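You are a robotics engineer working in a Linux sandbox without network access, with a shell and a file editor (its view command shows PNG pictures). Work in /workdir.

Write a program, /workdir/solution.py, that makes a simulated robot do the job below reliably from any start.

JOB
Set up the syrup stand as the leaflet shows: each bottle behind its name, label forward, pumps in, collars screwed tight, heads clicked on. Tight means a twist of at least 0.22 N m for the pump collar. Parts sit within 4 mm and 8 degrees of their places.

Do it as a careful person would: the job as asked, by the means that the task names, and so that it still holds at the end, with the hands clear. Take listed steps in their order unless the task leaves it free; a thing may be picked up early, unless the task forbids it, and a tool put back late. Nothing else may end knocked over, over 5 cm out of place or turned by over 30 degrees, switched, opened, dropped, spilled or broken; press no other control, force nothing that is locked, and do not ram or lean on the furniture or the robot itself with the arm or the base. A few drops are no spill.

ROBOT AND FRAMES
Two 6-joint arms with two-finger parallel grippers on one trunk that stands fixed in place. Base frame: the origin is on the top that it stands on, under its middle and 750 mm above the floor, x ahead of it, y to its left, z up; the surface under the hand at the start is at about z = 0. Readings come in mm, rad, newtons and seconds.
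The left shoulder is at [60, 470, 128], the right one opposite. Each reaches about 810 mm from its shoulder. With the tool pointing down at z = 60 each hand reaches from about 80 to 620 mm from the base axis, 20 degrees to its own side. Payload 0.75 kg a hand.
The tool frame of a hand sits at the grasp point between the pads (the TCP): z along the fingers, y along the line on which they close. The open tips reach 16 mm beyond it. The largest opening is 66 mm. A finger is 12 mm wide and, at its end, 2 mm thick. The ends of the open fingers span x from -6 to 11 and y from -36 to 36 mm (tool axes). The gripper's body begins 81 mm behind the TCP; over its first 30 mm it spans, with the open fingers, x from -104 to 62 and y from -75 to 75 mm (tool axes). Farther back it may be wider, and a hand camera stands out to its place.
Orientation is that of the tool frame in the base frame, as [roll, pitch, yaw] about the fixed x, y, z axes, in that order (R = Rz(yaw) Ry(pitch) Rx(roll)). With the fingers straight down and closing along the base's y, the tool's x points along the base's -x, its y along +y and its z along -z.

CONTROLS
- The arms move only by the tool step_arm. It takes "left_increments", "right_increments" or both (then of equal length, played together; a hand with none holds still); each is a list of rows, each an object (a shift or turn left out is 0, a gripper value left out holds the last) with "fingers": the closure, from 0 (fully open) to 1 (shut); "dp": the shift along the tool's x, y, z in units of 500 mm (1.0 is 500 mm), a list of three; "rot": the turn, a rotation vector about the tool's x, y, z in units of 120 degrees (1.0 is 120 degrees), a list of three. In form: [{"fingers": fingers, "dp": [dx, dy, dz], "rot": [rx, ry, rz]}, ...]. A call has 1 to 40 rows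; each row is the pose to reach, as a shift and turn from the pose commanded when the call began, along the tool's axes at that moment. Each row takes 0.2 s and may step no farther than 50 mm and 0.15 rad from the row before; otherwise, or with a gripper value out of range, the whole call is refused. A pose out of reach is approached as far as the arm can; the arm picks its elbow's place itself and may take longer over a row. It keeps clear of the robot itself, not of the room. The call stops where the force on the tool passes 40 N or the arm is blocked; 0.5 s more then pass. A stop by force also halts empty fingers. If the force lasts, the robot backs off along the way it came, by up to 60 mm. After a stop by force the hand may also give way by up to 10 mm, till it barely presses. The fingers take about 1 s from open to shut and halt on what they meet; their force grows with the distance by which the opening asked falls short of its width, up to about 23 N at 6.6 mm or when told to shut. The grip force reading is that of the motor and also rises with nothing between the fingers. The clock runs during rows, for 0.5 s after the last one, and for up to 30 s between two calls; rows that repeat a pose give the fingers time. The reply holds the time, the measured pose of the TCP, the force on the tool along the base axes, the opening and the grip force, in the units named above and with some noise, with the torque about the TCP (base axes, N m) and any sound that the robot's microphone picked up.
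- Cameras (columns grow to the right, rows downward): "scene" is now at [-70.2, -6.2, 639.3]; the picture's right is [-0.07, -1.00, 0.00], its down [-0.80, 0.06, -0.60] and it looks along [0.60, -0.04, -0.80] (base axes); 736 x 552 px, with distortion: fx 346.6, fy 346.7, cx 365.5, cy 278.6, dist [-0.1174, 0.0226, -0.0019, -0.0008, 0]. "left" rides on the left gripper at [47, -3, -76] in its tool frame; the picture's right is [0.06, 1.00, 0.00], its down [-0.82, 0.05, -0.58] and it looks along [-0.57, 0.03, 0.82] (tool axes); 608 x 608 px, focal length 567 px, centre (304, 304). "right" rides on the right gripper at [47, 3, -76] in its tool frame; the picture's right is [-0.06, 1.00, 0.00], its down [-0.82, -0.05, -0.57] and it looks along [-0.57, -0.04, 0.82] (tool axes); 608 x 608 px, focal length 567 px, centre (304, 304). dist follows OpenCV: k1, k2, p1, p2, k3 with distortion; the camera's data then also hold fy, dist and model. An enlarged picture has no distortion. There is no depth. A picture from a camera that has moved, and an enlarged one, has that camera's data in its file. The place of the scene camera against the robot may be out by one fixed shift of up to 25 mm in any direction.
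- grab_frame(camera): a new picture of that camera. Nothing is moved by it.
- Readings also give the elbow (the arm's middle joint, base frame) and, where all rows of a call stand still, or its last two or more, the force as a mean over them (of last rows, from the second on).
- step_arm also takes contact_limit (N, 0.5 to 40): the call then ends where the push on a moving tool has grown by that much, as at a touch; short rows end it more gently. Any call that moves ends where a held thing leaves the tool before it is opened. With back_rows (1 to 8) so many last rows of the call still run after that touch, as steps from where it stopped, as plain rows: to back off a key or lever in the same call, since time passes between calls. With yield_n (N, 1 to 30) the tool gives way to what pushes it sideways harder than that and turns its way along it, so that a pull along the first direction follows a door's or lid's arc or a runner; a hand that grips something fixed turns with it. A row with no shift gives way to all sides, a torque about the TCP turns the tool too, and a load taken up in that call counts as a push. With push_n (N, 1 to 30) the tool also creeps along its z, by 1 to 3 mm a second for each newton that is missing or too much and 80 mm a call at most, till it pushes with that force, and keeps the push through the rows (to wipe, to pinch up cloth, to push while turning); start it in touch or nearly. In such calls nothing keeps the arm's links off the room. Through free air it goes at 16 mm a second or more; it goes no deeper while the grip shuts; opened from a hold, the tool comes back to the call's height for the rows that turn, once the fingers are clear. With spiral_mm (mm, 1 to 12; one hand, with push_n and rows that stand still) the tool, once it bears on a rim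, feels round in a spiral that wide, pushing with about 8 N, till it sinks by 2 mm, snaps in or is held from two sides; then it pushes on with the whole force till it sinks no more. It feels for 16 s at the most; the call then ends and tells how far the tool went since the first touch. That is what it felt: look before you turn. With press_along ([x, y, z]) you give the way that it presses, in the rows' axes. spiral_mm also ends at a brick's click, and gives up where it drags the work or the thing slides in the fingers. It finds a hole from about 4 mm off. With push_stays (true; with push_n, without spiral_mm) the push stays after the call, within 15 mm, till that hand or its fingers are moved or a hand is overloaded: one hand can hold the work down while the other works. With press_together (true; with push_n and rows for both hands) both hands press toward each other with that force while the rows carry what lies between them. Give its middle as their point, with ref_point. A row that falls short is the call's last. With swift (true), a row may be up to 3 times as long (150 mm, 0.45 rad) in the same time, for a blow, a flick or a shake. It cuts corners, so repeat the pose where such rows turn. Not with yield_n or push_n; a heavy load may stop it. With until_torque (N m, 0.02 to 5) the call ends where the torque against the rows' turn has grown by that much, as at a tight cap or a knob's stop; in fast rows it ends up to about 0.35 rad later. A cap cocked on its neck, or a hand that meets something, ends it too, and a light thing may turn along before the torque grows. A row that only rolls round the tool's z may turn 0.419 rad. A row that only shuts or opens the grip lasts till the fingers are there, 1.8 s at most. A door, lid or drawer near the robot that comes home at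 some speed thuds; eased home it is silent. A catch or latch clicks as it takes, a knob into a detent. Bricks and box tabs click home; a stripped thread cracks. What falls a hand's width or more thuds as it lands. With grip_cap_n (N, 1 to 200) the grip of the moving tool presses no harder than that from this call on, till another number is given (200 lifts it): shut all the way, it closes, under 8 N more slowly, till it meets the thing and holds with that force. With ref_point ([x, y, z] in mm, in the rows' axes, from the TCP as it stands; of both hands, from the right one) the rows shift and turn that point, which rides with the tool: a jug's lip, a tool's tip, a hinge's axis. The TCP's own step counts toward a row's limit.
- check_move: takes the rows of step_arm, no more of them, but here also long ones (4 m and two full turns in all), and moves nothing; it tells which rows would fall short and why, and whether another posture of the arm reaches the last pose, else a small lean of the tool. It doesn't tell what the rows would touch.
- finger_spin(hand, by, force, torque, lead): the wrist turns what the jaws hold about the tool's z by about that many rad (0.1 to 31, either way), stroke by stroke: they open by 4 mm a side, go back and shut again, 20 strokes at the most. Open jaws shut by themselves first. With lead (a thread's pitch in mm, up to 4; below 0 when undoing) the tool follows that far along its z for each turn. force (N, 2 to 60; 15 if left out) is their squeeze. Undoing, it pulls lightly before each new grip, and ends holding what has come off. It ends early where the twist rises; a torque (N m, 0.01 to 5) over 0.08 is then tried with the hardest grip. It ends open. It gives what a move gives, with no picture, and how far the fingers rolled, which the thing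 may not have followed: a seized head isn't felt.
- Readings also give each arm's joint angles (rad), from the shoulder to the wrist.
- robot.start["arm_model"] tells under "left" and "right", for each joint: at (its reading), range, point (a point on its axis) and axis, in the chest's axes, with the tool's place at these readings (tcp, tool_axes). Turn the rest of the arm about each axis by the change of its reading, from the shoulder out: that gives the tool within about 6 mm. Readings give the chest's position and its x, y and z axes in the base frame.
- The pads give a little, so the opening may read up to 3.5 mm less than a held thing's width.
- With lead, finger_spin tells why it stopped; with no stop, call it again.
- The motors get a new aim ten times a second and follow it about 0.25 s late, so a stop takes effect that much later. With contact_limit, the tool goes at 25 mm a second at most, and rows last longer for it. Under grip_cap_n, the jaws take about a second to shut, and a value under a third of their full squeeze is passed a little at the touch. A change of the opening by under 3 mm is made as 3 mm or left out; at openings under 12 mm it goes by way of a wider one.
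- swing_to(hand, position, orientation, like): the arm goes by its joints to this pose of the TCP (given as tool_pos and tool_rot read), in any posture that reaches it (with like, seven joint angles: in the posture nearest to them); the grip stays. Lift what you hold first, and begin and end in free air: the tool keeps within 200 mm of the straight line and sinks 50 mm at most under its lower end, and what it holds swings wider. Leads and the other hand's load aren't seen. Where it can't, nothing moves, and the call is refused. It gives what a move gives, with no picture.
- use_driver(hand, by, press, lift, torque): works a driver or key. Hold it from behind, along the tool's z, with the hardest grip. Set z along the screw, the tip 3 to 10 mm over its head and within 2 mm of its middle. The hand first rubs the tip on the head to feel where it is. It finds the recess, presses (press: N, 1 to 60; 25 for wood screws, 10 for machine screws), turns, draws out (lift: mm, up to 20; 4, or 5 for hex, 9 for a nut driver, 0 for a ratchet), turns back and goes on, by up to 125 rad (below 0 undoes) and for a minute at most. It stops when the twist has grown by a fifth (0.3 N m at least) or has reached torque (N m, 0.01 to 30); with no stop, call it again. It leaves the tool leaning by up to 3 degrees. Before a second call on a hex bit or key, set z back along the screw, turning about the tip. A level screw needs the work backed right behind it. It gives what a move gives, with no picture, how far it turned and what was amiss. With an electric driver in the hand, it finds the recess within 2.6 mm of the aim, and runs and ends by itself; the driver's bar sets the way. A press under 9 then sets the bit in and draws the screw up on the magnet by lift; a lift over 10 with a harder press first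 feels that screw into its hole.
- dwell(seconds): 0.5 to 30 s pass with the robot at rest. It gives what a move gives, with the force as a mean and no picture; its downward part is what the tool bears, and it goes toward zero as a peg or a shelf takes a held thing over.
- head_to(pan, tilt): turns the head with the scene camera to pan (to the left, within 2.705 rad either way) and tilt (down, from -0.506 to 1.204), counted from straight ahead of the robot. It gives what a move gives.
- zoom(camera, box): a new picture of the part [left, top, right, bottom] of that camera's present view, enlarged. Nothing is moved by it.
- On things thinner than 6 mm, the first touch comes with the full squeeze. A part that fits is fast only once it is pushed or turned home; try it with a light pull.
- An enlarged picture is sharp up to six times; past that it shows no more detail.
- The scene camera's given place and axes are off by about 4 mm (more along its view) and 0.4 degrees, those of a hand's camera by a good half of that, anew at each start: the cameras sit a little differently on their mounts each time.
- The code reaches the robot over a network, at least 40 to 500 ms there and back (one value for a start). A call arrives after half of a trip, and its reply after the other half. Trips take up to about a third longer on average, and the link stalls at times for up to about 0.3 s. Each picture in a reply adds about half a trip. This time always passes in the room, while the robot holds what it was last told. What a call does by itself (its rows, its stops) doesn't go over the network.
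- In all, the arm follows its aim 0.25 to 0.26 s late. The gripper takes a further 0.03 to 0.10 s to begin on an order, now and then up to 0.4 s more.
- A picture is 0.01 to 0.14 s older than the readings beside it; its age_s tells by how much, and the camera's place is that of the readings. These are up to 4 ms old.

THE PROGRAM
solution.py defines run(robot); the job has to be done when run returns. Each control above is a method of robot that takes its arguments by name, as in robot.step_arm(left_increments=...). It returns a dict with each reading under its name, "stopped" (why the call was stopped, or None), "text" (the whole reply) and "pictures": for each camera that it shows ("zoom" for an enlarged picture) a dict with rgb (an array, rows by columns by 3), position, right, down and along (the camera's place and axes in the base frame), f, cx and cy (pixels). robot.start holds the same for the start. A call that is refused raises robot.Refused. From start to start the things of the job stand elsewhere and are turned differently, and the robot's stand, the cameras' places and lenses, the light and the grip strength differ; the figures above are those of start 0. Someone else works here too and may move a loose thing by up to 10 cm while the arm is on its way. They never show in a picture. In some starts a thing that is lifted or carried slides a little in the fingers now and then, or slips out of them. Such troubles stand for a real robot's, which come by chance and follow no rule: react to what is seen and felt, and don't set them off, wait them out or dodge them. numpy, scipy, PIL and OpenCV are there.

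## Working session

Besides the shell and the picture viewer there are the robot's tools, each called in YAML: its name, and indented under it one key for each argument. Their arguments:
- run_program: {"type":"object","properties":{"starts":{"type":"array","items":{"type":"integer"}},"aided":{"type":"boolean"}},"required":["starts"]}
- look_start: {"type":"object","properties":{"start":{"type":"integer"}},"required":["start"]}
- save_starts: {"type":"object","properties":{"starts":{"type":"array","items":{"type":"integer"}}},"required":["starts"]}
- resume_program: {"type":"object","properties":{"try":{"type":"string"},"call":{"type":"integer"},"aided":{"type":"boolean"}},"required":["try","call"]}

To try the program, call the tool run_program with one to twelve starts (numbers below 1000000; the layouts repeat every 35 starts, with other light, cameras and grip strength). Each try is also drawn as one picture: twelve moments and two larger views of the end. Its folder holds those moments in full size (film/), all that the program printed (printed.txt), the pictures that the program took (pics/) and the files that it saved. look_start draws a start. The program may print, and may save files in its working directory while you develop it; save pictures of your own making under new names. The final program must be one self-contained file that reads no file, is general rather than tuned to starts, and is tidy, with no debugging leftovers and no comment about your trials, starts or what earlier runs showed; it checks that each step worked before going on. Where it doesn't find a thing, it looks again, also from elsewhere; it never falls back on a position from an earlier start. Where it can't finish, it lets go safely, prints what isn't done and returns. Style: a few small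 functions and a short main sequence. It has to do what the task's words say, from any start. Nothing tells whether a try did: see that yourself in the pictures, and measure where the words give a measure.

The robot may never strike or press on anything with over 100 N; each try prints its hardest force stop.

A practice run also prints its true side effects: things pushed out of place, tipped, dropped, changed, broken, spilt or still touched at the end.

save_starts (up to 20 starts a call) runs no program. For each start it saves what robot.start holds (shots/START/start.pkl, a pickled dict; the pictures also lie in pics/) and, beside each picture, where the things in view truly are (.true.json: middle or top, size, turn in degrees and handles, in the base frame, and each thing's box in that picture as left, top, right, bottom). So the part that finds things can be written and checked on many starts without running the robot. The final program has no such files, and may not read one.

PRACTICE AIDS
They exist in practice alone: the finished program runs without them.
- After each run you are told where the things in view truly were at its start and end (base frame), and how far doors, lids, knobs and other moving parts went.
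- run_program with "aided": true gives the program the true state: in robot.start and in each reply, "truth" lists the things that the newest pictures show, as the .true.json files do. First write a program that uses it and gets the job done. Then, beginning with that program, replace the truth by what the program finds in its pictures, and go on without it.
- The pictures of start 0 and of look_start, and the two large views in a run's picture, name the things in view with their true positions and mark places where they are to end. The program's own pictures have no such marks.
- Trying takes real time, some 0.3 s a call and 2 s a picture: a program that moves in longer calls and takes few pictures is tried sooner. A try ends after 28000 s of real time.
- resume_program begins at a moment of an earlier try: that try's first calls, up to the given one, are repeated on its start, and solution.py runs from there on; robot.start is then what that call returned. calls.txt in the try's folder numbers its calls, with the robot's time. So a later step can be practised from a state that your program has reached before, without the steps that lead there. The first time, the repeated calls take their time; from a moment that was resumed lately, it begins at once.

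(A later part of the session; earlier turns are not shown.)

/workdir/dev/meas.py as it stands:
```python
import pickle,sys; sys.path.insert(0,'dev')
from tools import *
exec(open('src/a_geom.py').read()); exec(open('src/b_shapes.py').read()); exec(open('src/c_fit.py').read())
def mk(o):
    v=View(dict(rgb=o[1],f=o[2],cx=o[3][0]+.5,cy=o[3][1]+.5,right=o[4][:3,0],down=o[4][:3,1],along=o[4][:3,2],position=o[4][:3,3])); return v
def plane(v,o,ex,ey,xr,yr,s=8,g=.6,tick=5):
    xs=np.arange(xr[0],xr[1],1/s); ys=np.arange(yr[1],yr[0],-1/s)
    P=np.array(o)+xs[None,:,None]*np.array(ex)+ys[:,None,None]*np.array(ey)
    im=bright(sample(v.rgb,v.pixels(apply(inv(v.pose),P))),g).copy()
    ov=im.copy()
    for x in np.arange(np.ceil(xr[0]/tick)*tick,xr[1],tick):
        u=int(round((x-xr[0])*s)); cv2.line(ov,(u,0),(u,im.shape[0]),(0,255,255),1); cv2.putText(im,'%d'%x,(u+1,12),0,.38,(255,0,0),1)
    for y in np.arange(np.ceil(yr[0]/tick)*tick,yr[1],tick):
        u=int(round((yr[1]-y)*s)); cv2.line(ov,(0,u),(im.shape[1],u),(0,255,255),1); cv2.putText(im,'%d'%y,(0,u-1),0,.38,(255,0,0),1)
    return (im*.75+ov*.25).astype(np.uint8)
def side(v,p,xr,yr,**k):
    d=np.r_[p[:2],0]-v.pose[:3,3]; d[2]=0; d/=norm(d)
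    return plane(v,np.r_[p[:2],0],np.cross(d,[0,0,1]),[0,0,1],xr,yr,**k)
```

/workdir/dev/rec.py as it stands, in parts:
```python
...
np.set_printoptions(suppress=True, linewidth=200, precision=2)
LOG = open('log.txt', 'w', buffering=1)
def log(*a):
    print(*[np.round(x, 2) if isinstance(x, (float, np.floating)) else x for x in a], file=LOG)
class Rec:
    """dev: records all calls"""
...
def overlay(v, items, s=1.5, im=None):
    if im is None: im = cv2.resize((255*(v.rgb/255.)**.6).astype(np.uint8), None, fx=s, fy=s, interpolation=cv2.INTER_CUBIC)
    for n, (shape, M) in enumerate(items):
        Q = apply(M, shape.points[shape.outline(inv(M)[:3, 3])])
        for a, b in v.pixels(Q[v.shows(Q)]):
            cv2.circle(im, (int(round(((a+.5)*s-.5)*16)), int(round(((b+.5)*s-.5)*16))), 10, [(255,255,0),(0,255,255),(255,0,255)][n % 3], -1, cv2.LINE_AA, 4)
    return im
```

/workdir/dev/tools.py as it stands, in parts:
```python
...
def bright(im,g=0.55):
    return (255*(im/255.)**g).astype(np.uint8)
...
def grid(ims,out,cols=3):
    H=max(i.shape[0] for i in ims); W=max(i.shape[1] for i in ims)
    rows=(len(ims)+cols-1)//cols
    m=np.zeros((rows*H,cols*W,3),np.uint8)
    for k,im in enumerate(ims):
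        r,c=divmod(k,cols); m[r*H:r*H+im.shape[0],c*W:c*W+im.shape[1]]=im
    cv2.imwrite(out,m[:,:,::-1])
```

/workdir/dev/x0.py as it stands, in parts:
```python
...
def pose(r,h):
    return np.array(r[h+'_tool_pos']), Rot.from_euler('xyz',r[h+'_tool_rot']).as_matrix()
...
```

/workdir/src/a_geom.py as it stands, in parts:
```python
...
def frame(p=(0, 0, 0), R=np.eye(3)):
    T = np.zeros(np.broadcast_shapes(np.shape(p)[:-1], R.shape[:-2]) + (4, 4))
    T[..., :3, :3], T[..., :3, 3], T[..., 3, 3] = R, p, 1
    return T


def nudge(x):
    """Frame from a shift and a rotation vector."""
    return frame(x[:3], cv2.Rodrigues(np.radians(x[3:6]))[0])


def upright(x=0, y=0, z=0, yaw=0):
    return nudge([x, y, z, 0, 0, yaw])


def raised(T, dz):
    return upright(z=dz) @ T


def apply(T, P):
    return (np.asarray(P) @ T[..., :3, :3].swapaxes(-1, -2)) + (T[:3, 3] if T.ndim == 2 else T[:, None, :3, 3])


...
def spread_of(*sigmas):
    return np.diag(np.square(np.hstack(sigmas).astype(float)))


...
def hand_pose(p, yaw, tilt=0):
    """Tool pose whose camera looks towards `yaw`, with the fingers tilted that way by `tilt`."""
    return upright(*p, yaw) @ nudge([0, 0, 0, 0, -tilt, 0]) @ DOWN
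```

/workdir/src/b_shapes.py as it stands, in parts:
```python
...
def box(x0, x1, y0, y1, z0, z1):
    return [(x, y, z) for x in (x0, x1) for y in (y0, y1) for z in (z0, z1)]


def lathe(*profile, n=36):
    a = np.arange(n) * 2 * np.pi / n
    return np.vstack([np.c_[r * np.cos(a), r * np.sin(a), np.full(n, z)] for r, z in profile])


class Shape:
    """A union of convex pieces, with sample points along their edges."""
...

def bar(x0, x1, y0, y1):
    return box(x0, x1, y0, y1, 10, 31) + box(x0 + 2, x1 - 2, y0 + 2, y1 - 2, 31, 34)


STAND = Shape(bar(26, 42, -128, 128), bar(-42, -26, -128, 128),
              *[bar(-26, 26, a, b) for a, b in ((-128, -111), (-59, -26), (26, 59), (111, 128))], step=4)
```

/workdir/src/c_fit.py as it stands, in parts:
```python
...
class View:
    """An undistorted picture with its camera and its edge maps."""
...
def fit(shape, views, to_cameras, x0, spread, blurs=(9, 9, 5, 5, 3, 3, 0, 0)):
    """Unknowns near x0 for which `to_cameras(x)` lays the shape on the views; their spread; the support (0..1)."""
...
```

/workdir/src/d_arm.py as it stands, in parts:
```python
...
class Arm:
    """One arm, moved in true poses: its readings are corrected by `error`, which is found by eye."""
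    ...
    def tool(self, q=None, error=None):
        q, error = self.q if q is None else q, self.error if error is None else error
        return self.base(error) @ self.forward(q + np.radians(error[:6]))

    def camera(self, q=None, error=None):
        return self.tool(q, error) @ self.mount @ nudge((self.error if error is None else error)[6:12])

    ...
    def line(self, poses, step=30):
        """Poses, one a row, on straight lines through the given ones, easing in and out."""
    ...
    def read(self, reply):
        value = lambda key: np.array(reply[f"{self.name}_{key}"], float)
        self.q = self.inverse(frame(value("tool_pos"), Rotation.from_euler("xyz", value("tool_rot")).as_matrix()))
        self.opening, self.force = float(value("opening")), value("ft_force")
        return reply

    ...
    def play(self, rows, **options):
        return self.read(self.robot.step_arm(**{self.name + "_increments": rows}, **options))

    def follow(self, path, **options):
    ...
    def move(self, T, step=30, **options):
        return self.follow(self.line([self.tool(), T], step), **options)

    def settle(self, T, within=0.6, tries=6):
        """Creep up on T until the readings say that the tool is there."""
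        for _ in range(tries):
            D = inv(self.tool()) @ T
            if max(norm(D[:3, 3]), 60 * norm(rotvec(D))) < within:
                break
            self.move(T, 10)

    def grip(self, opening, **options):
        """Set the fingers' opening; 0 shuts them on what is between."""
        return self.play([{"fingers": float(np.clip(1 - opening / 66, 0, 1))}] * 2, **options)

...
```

View /workdir/tmp/a.png

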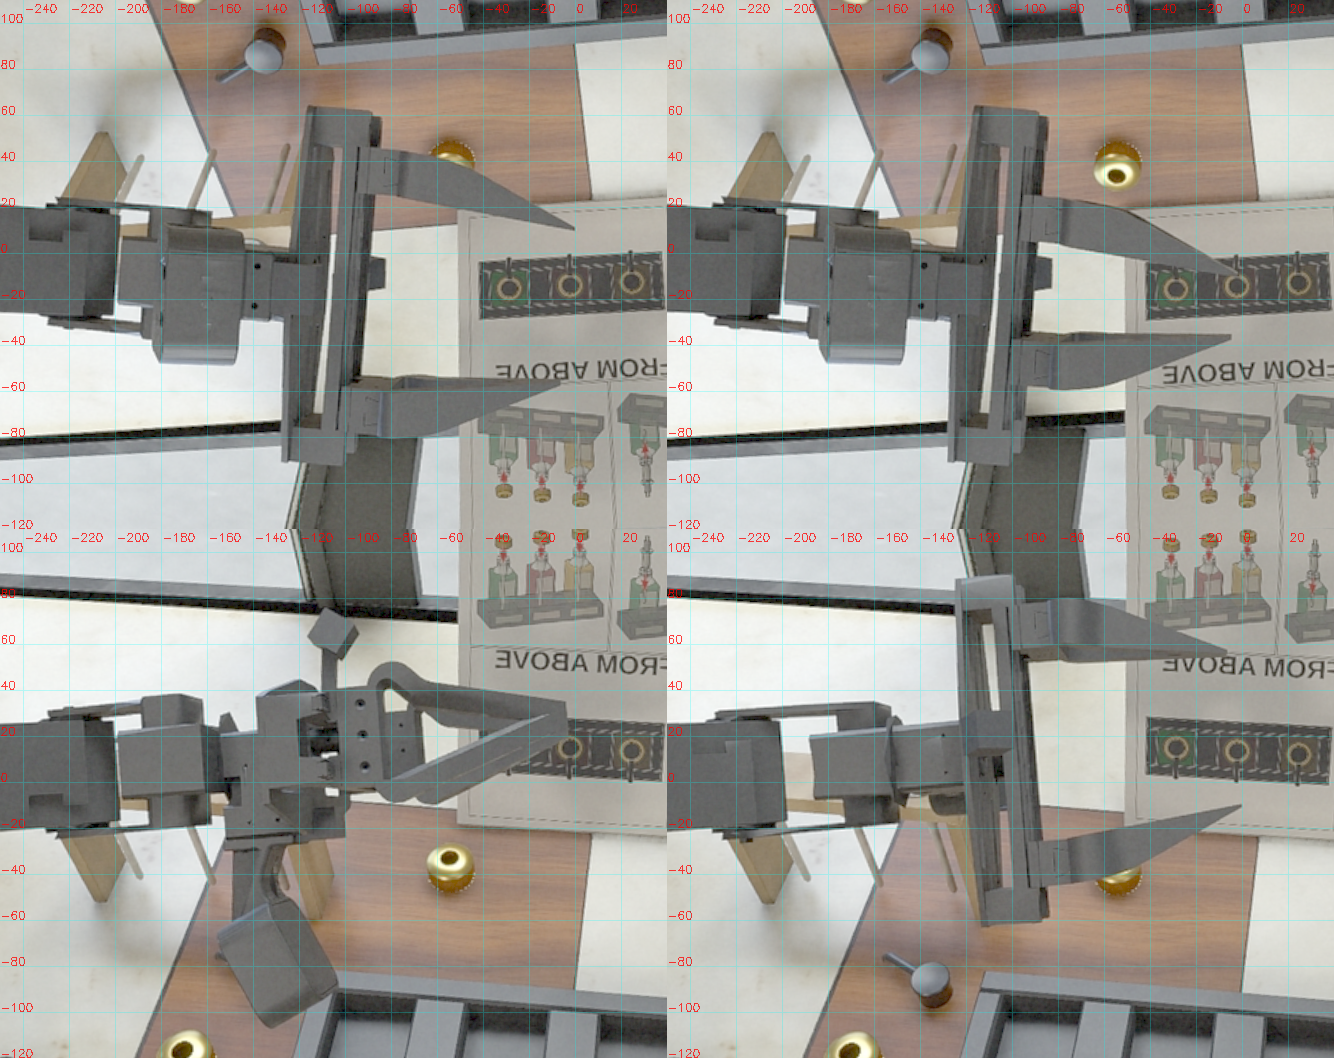

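```bash
cd /workdir; python3 - <<'E'
import json,glob,collections
D=collections.defaultdict(set)
for f in glob.glob('shots/*/pics/*.true.json'):
    for t in json.load(open(f))['things']:
        if t['name'] in('pump collar','pump head') or t['name'].endswith('syrup'): continue
        D[t['name']].add((tuple(t['centre']),tuple(t['size']),t['yaw'],t['tilt']))
for k,v in D.items(): print(k,len(v),sorted(v)[:4])
E
cat > dev/e7.py <<'E'
def run(robot):
    robot=Rec(robot); OUT={}
    for n,s in (('left',1),('right',-1)):
        arm=Arm(robot,n); T=arm.tool()
        arm.follow(arm.line([T,hand_pose([320,s*480,280],0)]))
    robot.head_to(pan=0,tilt=1.1)
    def z(tag,box):
        r=robot.zoom(camera='scene',box=box); OUT[tag]=dict(r['pictures']['zoom'],truth=r.get('truth')); return View(OUT[tag])
    r=robot.grab_frame(camera='scene'); OUT['full']=dict(r['pictures']['scene'],truth=r.get('truth'))
    z('L',[140,140,500,410]); z('R',[320,140,680,410])
    pickle.dump(OUT,open('out.pkl','wb'))
E
cat src/a_geom.py src/b_shapes.py src/c_fit.py src/d_arm.py dev/rec.py dev/e7.py > solution.py
```

```text
dip pump 9 [((383.0, -415.0, 82.0), (26.0, 26.0, 152.0), -90.0, 0), ((383.0, -365.0, 82.0), (26.0, 26.0, 152.0), -90.0, 0), ((383.0, -360.0, 82.0), (26.0, 26.0, 152.0), -90.0, 0), ((383.0, -315.0, 82.0), (26.0, 26.0, 152.0), -90.0, 0)]
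crank 2 [((391.0, 401.0, 19.0), (108.0, 26.0, 38.0), -93.0, 0), ((391.0, 451.0, 19.0), (108.0, 26.0, 38.0), -93.0, 0)]
domed thumb nut 3 [((333.0, 420.0, 10.0), (25.0, 25.0, 20.0), -90.0, 0), ((333.0, 470.0, 10.0), (25.0, 25.0, 20.0), -90.0, 0), ((333.0, 520.0, 10.0), (25.0, 25.0, 20.0), -90.0, 0)]
thumb nut 5 [((198.0, 420.0, 9.0), (25.0, 25.0, 18.0), -90.0, 0), ((198.0, 470.0, 9.0), (25.0, 25.0, 18.0), -90.0, 0), ((263.0, 420.0, 9.0), (25.0, 25.0, 18.0), -90.0, 0), ((263.0, 470.0, 9.0), (25.0, 25.0, 18.0), -90.0, 0)]
grounds drawer 1 [((248.0, 409.0, 21.0), (90.0, 143.0, 42.0), -86.0, 0)]
mill case 2 [((313.0, 560.0, 53.0), (148.0, 148.0, 105.0), -90.0, 0), ((313.0, 610.0, 53.0), (148.0, 148.0, 105.0), -90.0, 0)]
mill leaflet 1 [((567.0, 610.0, 133.0), (420.0, 193.0, 265.0), -90.0, 0)]
syrup stand 1 [((263.0, -30.0, 17.0), (256.0, 84.0, 34.0), -90.0, 0)]
syrup leaflet 1 [((547.0, -60.0, 133.0), (420.0, 193.0, 265.0), -87.0, 0)]
```

run_program:
  starts: [18,3]
  aided: true

```text
start 18: the program ran to its end; ended at 8 s after 6 calls; force stops 0; side effects: none; picture: runs/013_start18/film.png
truly, at the start (base frame, mm): vanilla syrup middle [290.0, 155.0, 66.0], turned -98.0 degrees; dip pump middle [383.0, -205.0, 82.0], turned -90.0 degrees; cherry syrup middle [388.0, 113.0, 66.0], turned -69.0 degrees; dip pump middle [383.0, -260.0, 82.0], turned -90.0 degrees; mint syrup middle [85.0, 141.0, 66.0], turned -122.0 degrees; dip pump middle [383.0, -315.0, 82.0], turned -90.0 degrees; pump collar middle [120.0, -106.0, 10.0], turned -63.0 degrees; pump head middle [133.0, -238.0, 10.0], turned -6.0 degrees; pump collar middle [380.0, -124.0, 10.0], turned -59.0 degrees; pump head middle [202.0, -209.0, 10.0], turned -5.0 degrees; pump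 collar middle [275.0, -238.0, 10.0], turned -62.0 degrees; pump head middle [331.0, -245.0, 10.0], turned -6.0 degrees; syrup stand middle [263.0, -30.0, 17.0], turned -90.0 degrees; syrup leaflet middle [547.0, -60.0, 133.0], turned -87.0 degrees
truly, at the end (base frame, mm): vanilla syrup middle [290.0, 155.0, 66.0], turned -98.0 degrees; dip pump middle [383.0, -205.0, 82.0], turned -90.0 degrees; cherry syrup middle [388.0, 113.0, 66.0], turned -69.0 degrees; dip pump middle [383.0, -260.0, 82.0], turned -90.0 degrees; mint syrup middle [85.0, 141.0, 66.0], turned -122.0 degrees; dip pump middle [383.0, -315.0, 82.0], turned -90.0 degrees; pump collar middle [120.0, -106.0, 10.0], turned -63.0 degrees; pump head middle [133.0, -238.0, 10.0], turned -6.0 degrees; pump collar middle [380.0, -124.0, 10.0], turned -59.0 degrees; pump head middle [202.0, -209.0, 10.0], turned -5.0 degrees; pump collar middle [275.0, -238.0, 10.0], turned -62.0 degrees; pump head middle [331.0, -245.0, 10.0], turned -6.0 degrees; domed thumb nut middle [333.0, 520.0, 10.0], turned -90.0 degrees; crank middle [391.0, 451.0, 19.0], turned -93.0 degrees; thumb nut middle [263.0, 520.0, 9.0], turned -90.0 degrees; grounds drawer middle [248.0, 409.0, 21.0], turned -86.0 degrees

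start 3: the program ran to its end; ended at 5 s after 6 calls; force stops 0; side effects: none; picture: runs/013_start3/film.png
truly, at the start (base frame, mm): vanilla syrup middle [218.0, 273.0, 66.0], turned 101.0 degrees; dip pump middle [383.0, -205.0, 82.0], turned -90.0 degrees; cherry syrup middle [374.0, 74.0, 66.0], turned -101.0 degrees; dip pump middle [383.0, -260.0, 82.0], turned -90.0 degrees; mint syrup middle [291.0, 154.0, 66.0], turned -67.0 degrees; dip pump middle [383.0, -315.0, 82.0], turned -90.0 degrees; pump collar middle [104.0, -187.0, 10.0], turned -100.0 degrees; pump head middle [149.0, -309.0, 10.0], turned 17.0 degrees; pump collar middle [208.0, -220.0, 10.0], turned -61.0 degrees; pump head middle [234.0, -296.0, 10.0], turned 20.0 degrees; pump collar middle [325.0, -208.0, 10.0], turned 145.0 degrees; pump head middle [307.0, -362.0, 10.0], turned 66.0 degrees; crank middle [391.0, 451.0, 19.0], turned -93.0 degrees; domed thumb nut middle [333.0, 520.0, 10.0], turned -90.0 degrees; thumb nut middle [263.0, 520.0, 9.0], turned -90.0 degrees; grounds drawer middle [248.0, 409.0, 21.0], turned -86.0 degrees
truly, at the end (base frame, mm): vanilla syrup middle [218.0, 273.0, 66.0], turned 101.0 degrees; dip pump middle [383.0, -205.0, 82.0], turned -90.0 degrees; cherry syrup middle [374.0, 74.0, 66.0], turned -101.0 degrees; dip pump middle [383.0, -260.0, 82.0], turned -90.0 degrees; mint syrup middle [291.0, 154.0, 66.0], turned -67.0 degrees; dip pump middle [383.0, -315.0, 82.0], turned -90.0 degrees; pump collar middle [104.0, -187.0, 10.0], turned -100.0 degrees; pump head middle [149.0, -309.0, 10.0], turned 17.0 degrees; pump collar middle [208.0, -220.0, 10.0], turned -61.0 degrees; pump head middle [234.0, -296.0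, 10.0], turned 20.0 degrees; pump collar middle [325.0, -208.0, 10.0], turned 145.0 degrees; pump head middle [307.0, -362.0, 10.0], turned 66.0 degrees; domed thumb nut middle [333.0, 520.0, 10.0], turned -90.0 degrees; crank middle [391.0, 451.0, 19.0], turned -93.0 degrees; thumb nut middle [263.0, 520.0, 9.0], turned -90.0 degrees; grounds drawer middle [248.0, 409.0, 21.0], turned -86.0 degrees
```

```bash
cd /workdir; cat > tmp/v2.py <<'E'
exec(open('dev/meas.py').read())
ims=[]
for s in (18,3):
    O=pickle.load(open(f'runs/013_start{s}/out.pkl','rb'))
    for k in 'LR': ims.append(bright(O[k]['rgb'],.8)); print({a:np.round(b,2) for a,b in O[k].items() if a in('f','cx','cy','position','along')},[t['name'] for t in O[k]['truth']])
grid(ims,'tmp/a.png',2)
E
python3 tmp/v2.py
```

```text
{'position': array([-84.9,   0. , 624.8]), 'along': array([ 0.45,  0.  , -0.89]), 'f': np.float64(780.6), 'cx': np.float64(463.6), 'cy': np.float64(281.4)} ['vanilla syrup', 'dip pump', 'cherry syrup', 'dip pump', 'mint syrup', 'dip pump', 'pump collar', 'pump head', 'pump collar', 'pump head', 'pump collar', 'pump head', 'domed thumb nut', 'crank', 'thumb nut', 'grounds drawer']
{'position': array([-84.9,   0. , 624.8]), 'along': array([ 0.45,  0.  , -0.89]), 'f': np.float64(750.2), 'cx': np.float64(89.7), 'cy': np.float64(280.8)} ['vanilla syrup', 'dip pump', 'cherry syrup', 'dip pump', 'mint syrup', 'dip pump', 'pump collar', 'pump head', 'pump collar', 'pump head', 'pump collar', 'pump head', 'domed thumb nut', 'crank', 'thumb nut', 'grounds drawer']
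{'position': array([-84.9,  -0. , 624.7]), 'along': array([ 0.45, -0.  , -0.89]), 'f': np.float64(654.7), 'cx': np.float64(464.8), 'cy': np.float64(281.3)} ['vanilla syrup', 'dip pump', 'cherry syrup', 'dip pump', 'mint syrup', 'dip pump', 'pump collar', 'pump head', 'pump collar', 'pump head', 'pump collar', 'pump head', 'domed thumb nut', 'crank', 'thumb nut', 'grounds drawer']
{'position': array([-84.9,  -0. , 624.7]), 'along': array([ 0.45, -0.  , -0.89]), 'f': np.float64(622.3), 'cx': np.float64(88.3), 'cy': np.float64(280.2)} ['vanilla syrup', 'dip pump', 'cherry syrup', 'dip pump', 'mint syrup', 'dip pump', 'pump collar', 'pump head', 'pump collar', 'pump head', 'pump collar', 'pump head', 'domed thumb nut', 'crank', 'thumb nut', 'grounds drawer']
```

View /workdir/tmp/a.png

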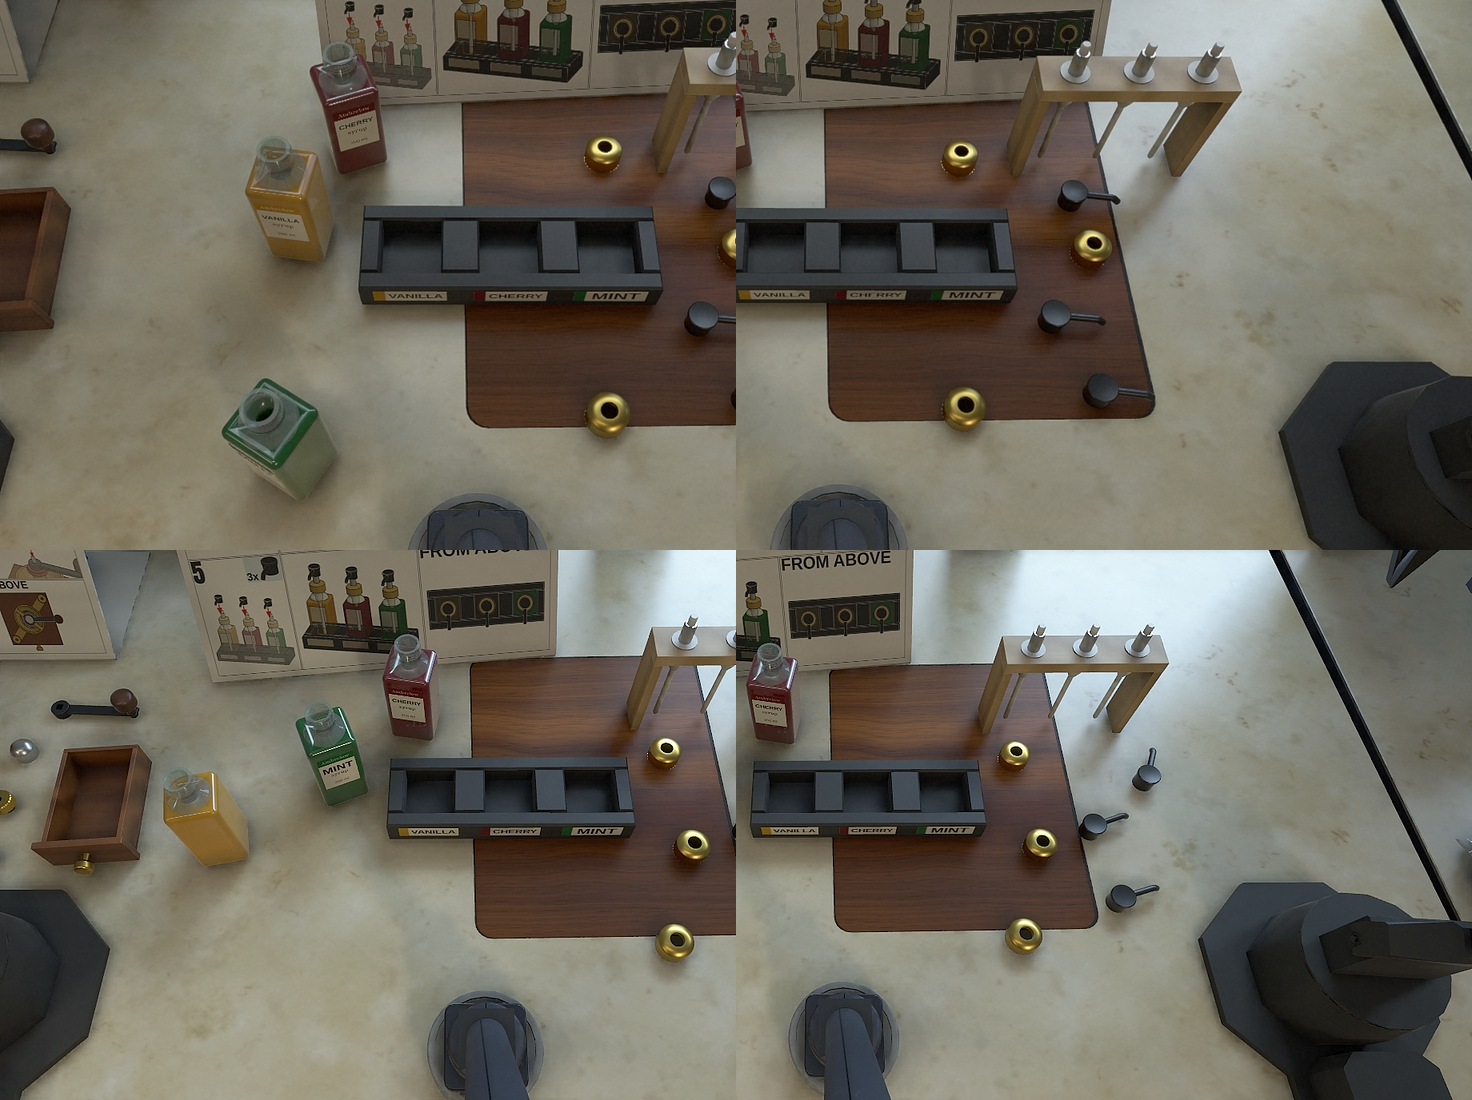

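```bash
cd /workdir; cat > tmp/v2.py <<'E'
exec(open('dev/meas.py').read())
O=pickle.load(open(f'runs/013_start18/out.pkl','rb'))
L,R=View(O['L']),View(O['R'])
S=upright(263,-30); P0=L.pose.copy()
x,cov,sup=fit(STAND,[L,R],lambda e:[inv(P0@nudge(e))@S]*2,np.zeros(6),spread_of([4,4,6],[.4]*3)); print(x,sup)
L.pose=R.pose=P0@nudge(x)
a=np.radians(-98+90+180); n=np.array([np.cos(a),np.sin(a),0])
ims=[plane(R,[383,-260,124],[0,-1,0],[1,0,0],(-110,110),(-40,40),s=3,tick=10),plane(R,[365,-260,0],[0,-1,0],[0,0,1],(-110,110),(-10,140),s=3,tick=10),
 plane(L,np.array([290,155,0])+25*n,np.cross([0,0,1],n),[0,0,1],(-40,40),(-10,140),s=3,tick=10),
 plane(R,[60,-470,0],[0,-1,0],[1,0,0],(-160,50),(-60,140),s=2.2,tick=20)]
grid(ims,'tmp/a.png',2)
E
python3 tmp/v2.py
```

```text
[-5.98615438 -3.79521291 12.7735381   0.5161706  -0.27601327 -0.05036308] 0.8692769269365775
```

View /workdir/tmp/a.png

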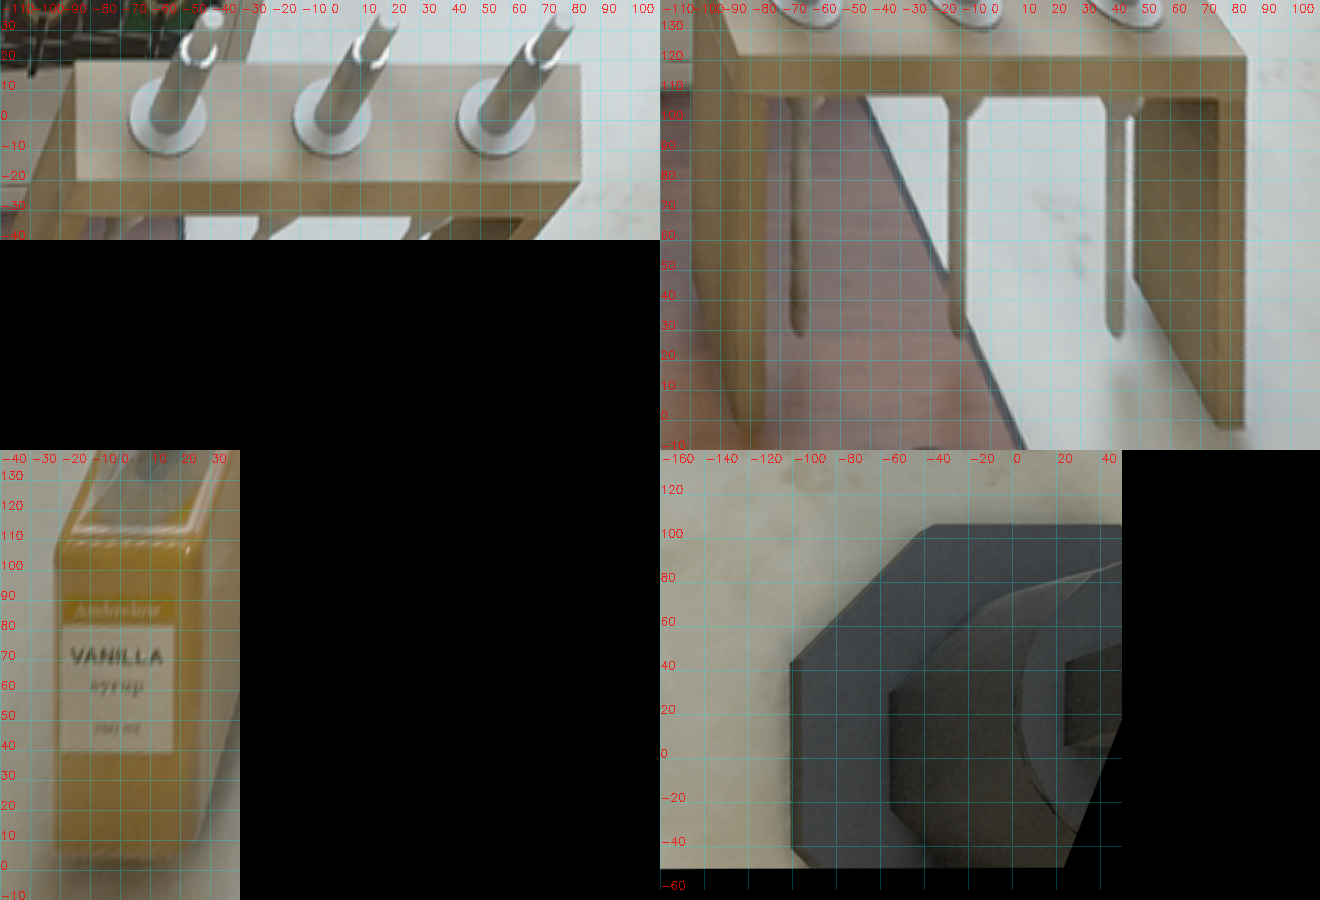

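```bash
cd /workdir; python3 - <<'E'
s=open('src/b_shapes.py').read()
i=s.index('def bar(')
s=s[:i].replace('< 0.87','< 0.94')+'''def bar(x0, x1, y0, y1):
    return box(x0, x1, y0, y1, 10, 31) + box(x0 + 2, x1 - 2, y0 + 2, y1 - 2, 31, 34)


def pipe(a, b):
    turn = Rotation.align_vectors([np.subtract(b, a)], [[0, 0, 1]])[0].as_matrix()
    return apply(frame(a, turn), lathe((3, 0), (3, norm(np.subtract(b, a))), n=20))


def rounded(corners, r):
    ball = lathe(*[(r * np.cos(a), r * np.sin(a)) for a in np.linspace(-1.5, 1.5, 11)], n=20)
    return np.vstack([ball + corner for corner in corners])


def finger(side):
    return [(x * wide, side * y, z) for z, wide, ys in ((16, 6, (0, 2)), (-4, 12, (0, 9)), (-56, 28, (6, 31)))
            for x in (-1, 1) for y in ys]


STAND = Shape(bar(26, 42, -128, 128), bar(-42, -26, -128, 128),
              *[bar(-26, 26, a, b) for a, b in ((-128, -111), (-59, -26), (26, 59), (111, 128))], step=4)
RACK = Shape(box(-20, 20, -85, 85, 110, 124), box(-20, 20, -85, -75, 0, 110), box(-20, 20, 75, 85, 0, 110), step=5)
LEAFLET = Shape(box(-96, 96, -210, 210, 0, 0) + box(0, 0, -210, 210, 265, 265), step=12)
BOTTLE = Shape(rounded(box(-21, 21, -21, 21, 4, 99), 4), lathe((13, 112), (13, 132)))
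PUMP = Shape(lathe((13, 0), (13, 2)), lathe((6.5, 2), (6.5, 22), (5.5, 24)), lathe((4, 24), (4, 33), (3, 34)),
             lathe((8, 0), (8, -30), (4, -40)), lathe((3, -40), (3, -115), (1.5, -118)), step=2)
COLLAR = Shape(lathe((17, 0), (17, 15), (7.2, 19)), step=2)
HEAD = Shape(lathe((11.5, 0), (11.5, 12)), lathe((11.5, 12), (13, 17), (13, 19), (12, 20)),
             pipe((10, 0, 15.5), (38, 0, 15.5)), pipe((37, 0, 16), (44, 0, 9.5)), step=2)
FINGERS = {side: Shape(finger(side)) for side in (-1, 1)}
'''
open('src/b_shapes.py','w').write(s)
E
cat >> dev/meas.py <<'E'
exec(open('dev/rec.py').read().replace("open('log.txt', 'w', buffering=1)","sys.stdout"))
def loc(shape,views,T,sig):
    x,cov,sup=fit(shape,views,lambda x:[inv(v.pose)@T@nudge(x) for v in views],np.zeros(6),spread_of(sig)); return T@nudge(x),x,sup
E
cat > tmp/v2.py <<'E'
exec(open('dev/meas.py').read())
O=pickle.load(open('runs/009_start0/out.pkl','rb')); V=[mk(o) for o in O]
for s in (STAND,RACK,LEAFLET,BOTTLE,PUMP,COLLAR,HEAD): print(len(s.points),[len(p) for p in s.planes])
ims=[]
for sh,i,T in [(PUMP,1,upright(383,-310,124)),(HEAD,6,upright(219,-392,0,-97)),(HEAD,8,upright(219,-392,0,-97)),(COLLAR,10,upright(150,-246)),(COLLAR,12,upright(150,-246)),(BOTTLE,13,upright(172,86,0,161))]:
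    v=V[i]; v.blockers=[(FINGERS[s],O[i][5]@upright(y=s*O[i][6]/2)) for s in (-1,1)]
    t=time.time(); P,x,sup=loc(sh,[v],T,[3,3,1,.01,.01,4]); print(x,sup,time.time()-t)
    ims.append(overlay(v,[(sh,inv(v.pose)@P)],.8))
for i in (16,17):
    v=V[i]; ims.append(overlay(v,[(FINGERS[s],inv(v.pose)@O[i][5]@upright(y=s*O[i][6]/2)) for s in (-1,1)],.8))
grid(ims,'tmp/a.png',3)
E
python3 tmp/v2.py
```

```text
1392 [10, 10, 10, 10, 10, 10]
436 [6, 6, 6]
229 [5]
2244 [266, 38]
3276 [38, 74, 74, 74, 74]
576 [74]
1072 [38, 110, 22, 22]
[ 1.38 -0.67  0.63  0.    0.   -0.31] 0.6820312413804283 0.3507392406463623
[-0.55  0.91  1.66  0.    0.   -3.42] 0.6484547927197776 0.26099705696105957
[ 0.62  1.65  0.64  0.   -0.   -0.22] 0.7050406713913447 0.24436259269714355
[ 0.9  -1.41  1.73  0.    0.    2.87] 0.7666994149326946 0.2376708984375
[-0.36  0.16  1.52  0.   -0.   -0.  ] 0.7344798447593903 0.22259020805358887
[ 1.3  -4.13  0.72  0.   -0.    1.27] 0.7405818900857648 0.24557137489318848
```

View /workdir/tmp/a.png

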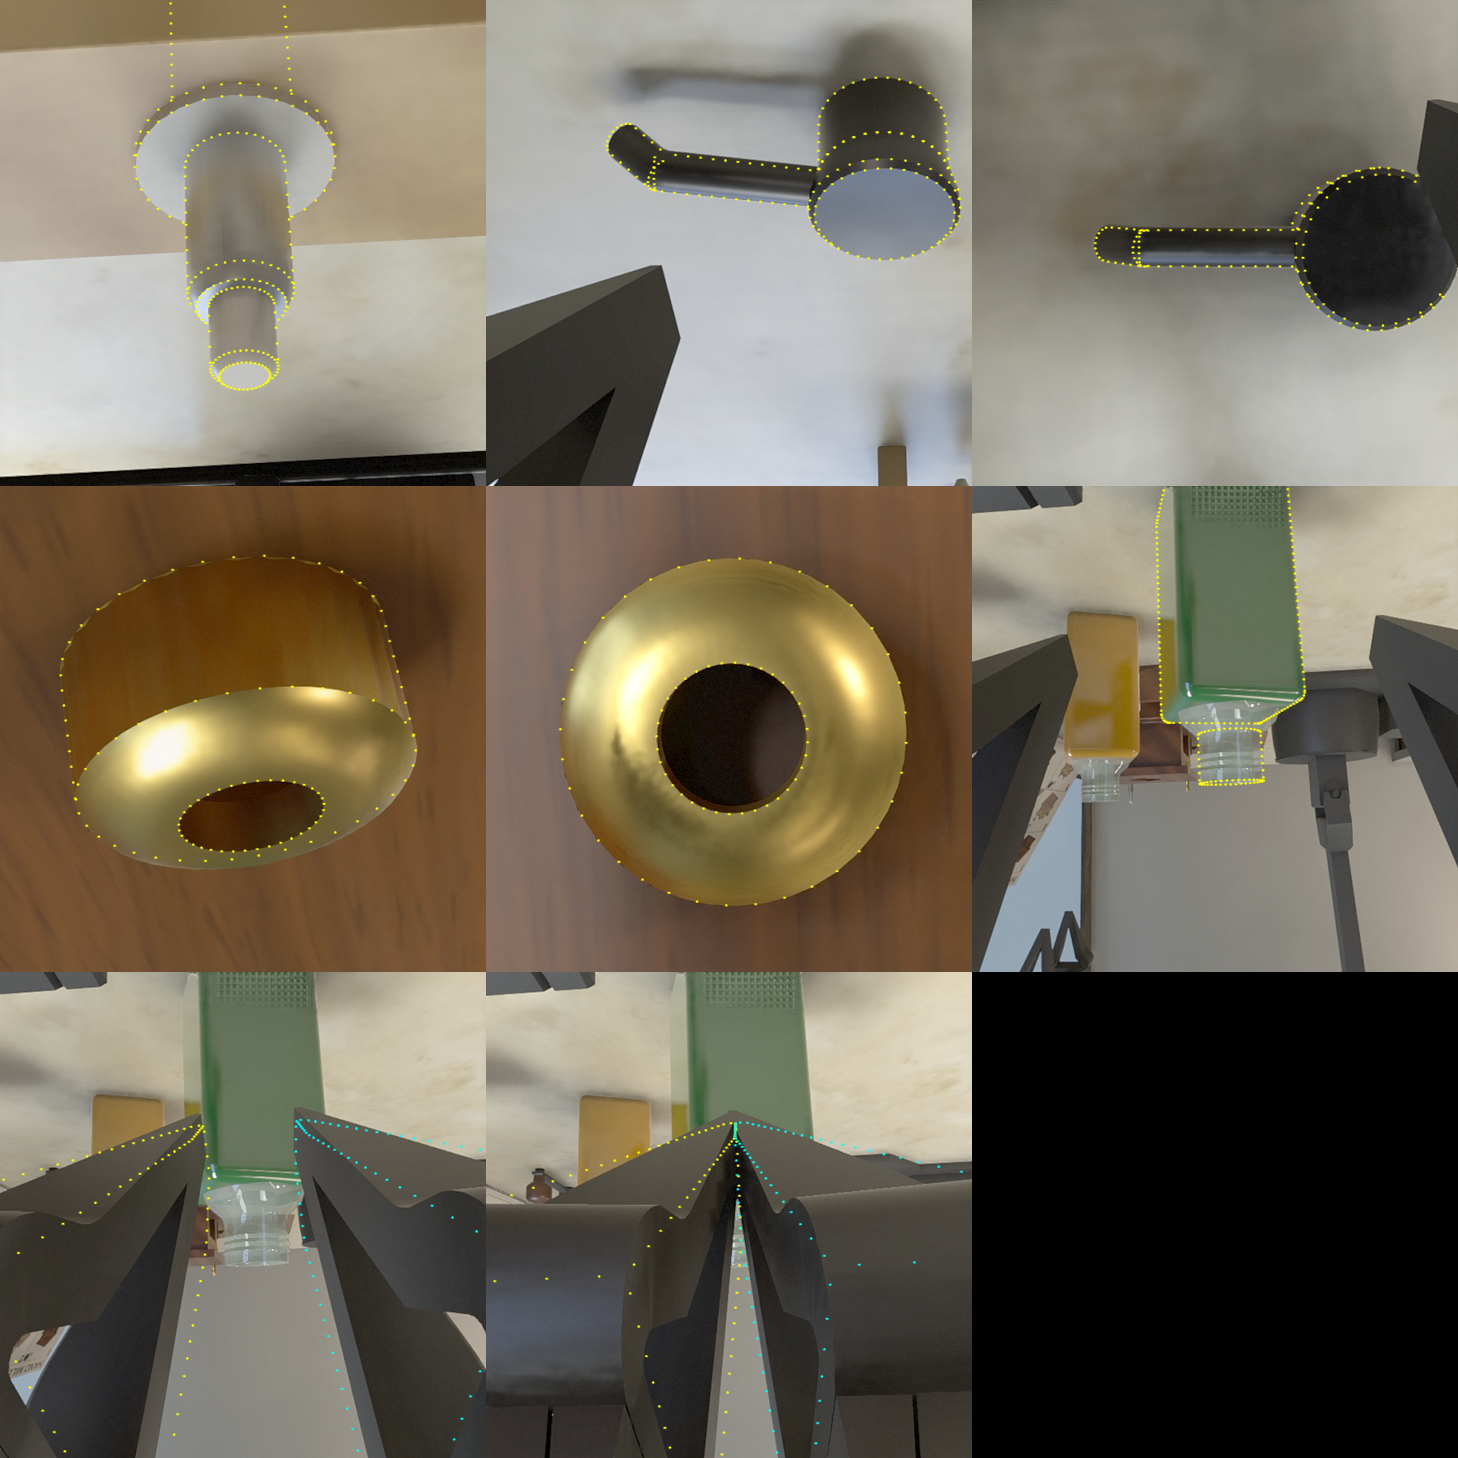

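```bash
cd /workdir; sed -i 's/((16, 6, (0, 2)), (-4, 12, (0, 9)), (-56, 28, (6, 31)))/((18, 7.5, (0, 2)), (-4, 14, (0, 9)), (-56, 29, (6, 31)))/; s/lathe((17, 0), (17, 15), (7.2, 19))/lathe((17, 0), (17, 15), (12.5, 17.6), (7.2, 19))/' src/b_shapes.py
cat > dev/e8.py <<'E'
def run(robot):
    robot=Rec(robot)
    arm=Arm(robot,'right'); S=upright(263,-80); N=[0]
    def look(tag,items=(),box=None):
        v=arm.look(box); v.blockers=[(FINGERS[s],arm.tool(v.q)@upright(y=s*arm.opening/2)) for s in (-1,1)]; return v
    def save(tag,v,items):
        N[0]+=1; cv2.imwrite('o%02d_%s.jpg'%(N[0],tag),overlay(v,[(s,inv(v.pose)@T) for s,T in items],1)[:,:,::-1])
    def loc(shape,v,T,sig):
        x,cov,sup=fit(shape,[v],lambda x:[inv(v.pose)@T@nudge(x)],np.zeros(6),spread_of(sig)); log('   fit',x,sup); return T@nudge(x)
    def st(tag): log(tag,'n',robot.n,'tool',arm.tool()[:3,3],'open',arm.opening,robot.last.get('right_gripper_force'),'F',arm.force,robot.last.get('right_moment'))
    def via(*Ts): arm.follow(arm.line([arm.tool(),*Ts]))
    for p,yaw,tilt in [([263,-220,200],90,0),([200,-130,200],0,0),([150,-200,190],45,0),([300,-300,250],110,25),([263,-80,220],90,-15),([330,-120,200],180,0)]:
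        arm.move(hand_pose(p,yaw,tilt)); v=look('c')
        arm.error,arm.spread,sup=fit(STAND,[v],lambda e:[inv(arm.camera(v.q,e))@S],arm.error,arm.spread+spread_of([.03]*6,[0]*12))
        log(sup,arm.error)
    def pick(tag,shape,P,z,yaw,opening,up,hover=45,rel=False):
        G=lambda P: hand_pose(P[:3,3]+[0,0,z+8],yaw)
        H=raised(G(P),hover); h=max(225,arm.tool()[2,3]) if tag!='bottle' else 190
        via(raised(arm.tool(),h-arm.tool()[2,3]),raised(H,h-H[2,3]),H); arm.grip(opening)
        v=look(tag); P=loc(shape,v,P,[3,3,.5,.01,.01,4]); save(tag,v,[(shape,P)])
        arm.move(raised(G(P),8),15); arm.move(G(P),10); arm.settle(G(P),1.2,2); st('at')
        arm.grip(0); st('shut'); held=inv(arm.tool())@P
        arm.move(raised(arm.tool(),up),15); st('up')
        v=look(tag); P=loc(shape,v,arm.tool(v.q)@held,[1.5,1.5,1.5,1.5,1.5,2]); save(tag+'held',v,[(shape,P)])
        return inv(arm.tool(v.q))@P, held
    # bottle
    held,h0=pick('bottle',BOTTLE,upright(115,9,0,165),121,30,50,50,40)
    goal=upright(263,-165,10,180); T=goal@inv(h0)
    via(raised(upright(-110)@T,42),raised(T,42)); arm.settle(raised(T,42),1.2,2); st('over')
    v=look('b'); v.blockers.append((BOTTLE,arm.tool(v.q)@held)); S2=loc(STAND,v,S,[2,2,2,.3,.3,.3]); P=loc(BOTTLE,v,arm.tool(v.q)@held,[1.5,1.5,1.5,1.5,1.5,2]) if 0 else arm.tool(v.q)@held; save('over',v,[(STAND,S2),(BOTTLE,P)])
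    arm.move(raised(T,26),10); arm.settle(raised(T,26),1.2,2); st('mouth')
    arm.move(raised(T,-4),5,contact_limit=8); st('in')
    arm.grip(50); st('open'); arm.move(raised(T,60),15)
    v=look('b'); B=loc(BOTTLE,v,goal,[1.5,1.5,.5,.01,.01,2]); save('placed',v,[(BOTTLE,B)])
    # pump
    held,h0=pick('pump',PUMP,upright(383,-255,124),13,40,36,128)
    goal=raised(upright(*B[:2,3],0,10),132); T=goal@inv(held)
    via(raised(T,128)); arm.settle(raised(T,128),1.2,2); st('over')
    v=look('p'); B2=loc(BOTTLE,v,B,[1.5,1.5,1,.01,.01,2]); save('pumpover',v,[(BOTTLE,B2),(PUMP,arm.tool(v.q)@held)])
    goal=raised(goal,10); T=goal@inv(held)
    arm.move(raised(T,45),10,contact_limit=8); st('half'); arm.settle(raised(T,45),1.2,2)
    arm.move(raised(T,-3),5,contact_limit=8); st('in')
    arm.grip(36); st('open'); arm.move(raised(T,50),15)
    v=look('b'); PP=loc(PUMP,v,goal,[1.5,1.5,1,.01,.01,.01]); save('pumped',v,[(PUMP,PP)])
    # collar
    held,h0=pick('collar',COLLAR,upright(150,-252),11.5,40,56,40)
    goal=upright(*PP[:2,3],128,10); T=goal@inv(held)
    via(raised(arm.tool(),150),raised(T,75),raised(T,56)); arm.settle(raised(T,56),1,3); st('over')
    v=look('p'); P2=loc(PUMP,v,PP,[1.5,1.5,.5,.01,.01,.01]); save('collarover',v,[(PUMP,P2),(COLLAR,arm.tool(v.q)@held)])
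    arm.move(raised(T,24),10,contact_limit=8); st('half'); arm.settle(raised(T,24),.8,3)
    arm.move(raised(T,-3),5,contact_limit=8); st('in')
    v=look('p'); save('collaron',v,[(PUMP,P2)])
    log('STATE',arm.error.tolist(),PP.tolist())
    for k in range(3):
        r=arm.read(robot.finger_spin(hand='right',by=12,force=15,torque=0.3,lead=3)); st('spun'); log(r['stopped'])
        v=look('p'); save('spun',v,[(PUMP,P2)])
        if r['stopped']: break
    arm.grip(56); arm.move(raised(arm.tool(),70),15)
    v=look('b'); PP=loc(PUMP,v,PP,[1.5,1.5,1,.01,.01,.01]); C=loc(COLLAR,v,goal,[1.5,1.5,2,.01,.01,.01]); save('tight',v,[(PUMP,PP),(COLLAR,C)])
    # head
    held,h0=pick('head',HEAD,upright(248+16.5*.93,-328+16.5*.36,0,-159),12,21,48,40)
    goal=upright(*PP[:2,3],166,180); T=goal@inv(held)
    via(raised(arm.tool(),160),raised(T,35)); arm.settle(raised(T,35),1,3); st('over')
    v=look('p'); P2=loc(PUMP,v,PP,[1.5,1.5,.5,.01,.01,.01]); save('headover',v,[(PUMP,P2),(HEAD,arm.tool(v.q)@held)])
    arm.move(raised(T,14),10); arm.settle(raised(T,14),.8,4); st('above')
    arm.move(raised(T,-3),3,contact_limit=8); st('in')
    arm.play([{}]*5,push_n=25,spiral_mm=3); st('pushed')
    v=look('p'); save('headon',v,[(PUMP,P2)])
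    arm.grip(48); arm.move(raised(arm.tool(),50),15)
    v=look('b'); C=loc(HEAD,v,goal,[1.5,1.5,3,.01,.01,3]); save('done',v,[(HEAD,C)])
E
cat src/a_geom.py src/b_shapes.py src/c_fit.py src/d_arm.py dev/rec.py dev/e8.py > solution.py
```

```text
(no output)
```

run_program:
  starts: [37]
  aided: true

```text
start 37: the program ran to its end; ended at 291 s after 94 calls; force stops 3, the hardest at 45 N; side effects: none; picture: runs/014_start37/film.png
truly, at the start (base frame, mm): vanilla syrup middle [344.0, 223.0, 66.0], turned -69.0 degrees; dip pump middle [383.0, -255.0, 82.0], turned -90.0 degrees; cherry syrup middle [340.0, 125.0, 66.0], turned -92.0 degrees; dip pump middle [383.0, -310.0, 82.0], turned -90.0 degrees; mint syrup middle [115.0, 9.0, 66.0], turned -105.0 degrees; dip pump middle [383.0, -365.0, 82.0], turned -90.0 degrees; pump collar middle [73.0, -246.0, 10.0], turned -111.0 degrees; pump head middle [172.0, -324.0, 10.0], turned 20.0 degrees; pump collar middle [150.0, -252.0, 10.0], turned -60.0 degrees; pump head middle [248.0, -328.0, 10.0], turned -69.0 degrees; pump collar middle [326.0, -259.0, 10.0], turned -167.0 degrees; pump head middle [314.0, -331.0, 10.0], turned 11.0 degrees; crank middle [391.0, 401.0, 19.0], turned -93.0 degrees; domed thumb nut middle [333.0, 470.0, 10.0], turned -90.0 degrees; mill case middle [313.0, 610.0, 53.0], turned -90.0 degrees; mill leaflet middle [567.0, 610.0, 133.0], turned -90.0 degrees
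truly, at the end (base frame, mm): vanilla syrup middle [344.0, 223.0, 66.0], turned -69.0 degrees; dip pump middle [421.0, -124.0, 9.0], turned -14.0 degrees; cherry syrup middle [340.0, 125.0, 66.0], turned -92.0 degrees; dip pump middle [383.0, -310.0, 82.0], turned -90.0 degrees; mint syrup middle [262.0, -164.0, 76.0], turned -90.0 degrees; dip pump middle [383.0, -365.0, 82.0], turned -90.0 degrees; pump collar middle [73.0, -246.0, 10.0], turned -111.0 degrees; pump head middle [172.0, -324.0, 10.0], turned 20.0 degrees; pump collar middle [262.0, -164.0, 141.0], turned -65.0 degrees; pump head middle [246.0, -168.0, 160.0], turned -91.0 degrees; pump collar middle [326.0, -259.0, 10.0], turned -167.0 degrees; pump head middle [314.0, -331.0, 10.0], turned 11.0 degrees; syrup stand middle [263.0, -80.0, 17.0], turned -90.0 degrees; crank middle [391.0, 401.0, 19.0], turned -93.0 degrees; domed thumb nut middle [333.0, 470.0, 10.0], turned -90.0 degrees; mill case middle [313.0, 610.0, 53.0], turned -90.0 degrees
```

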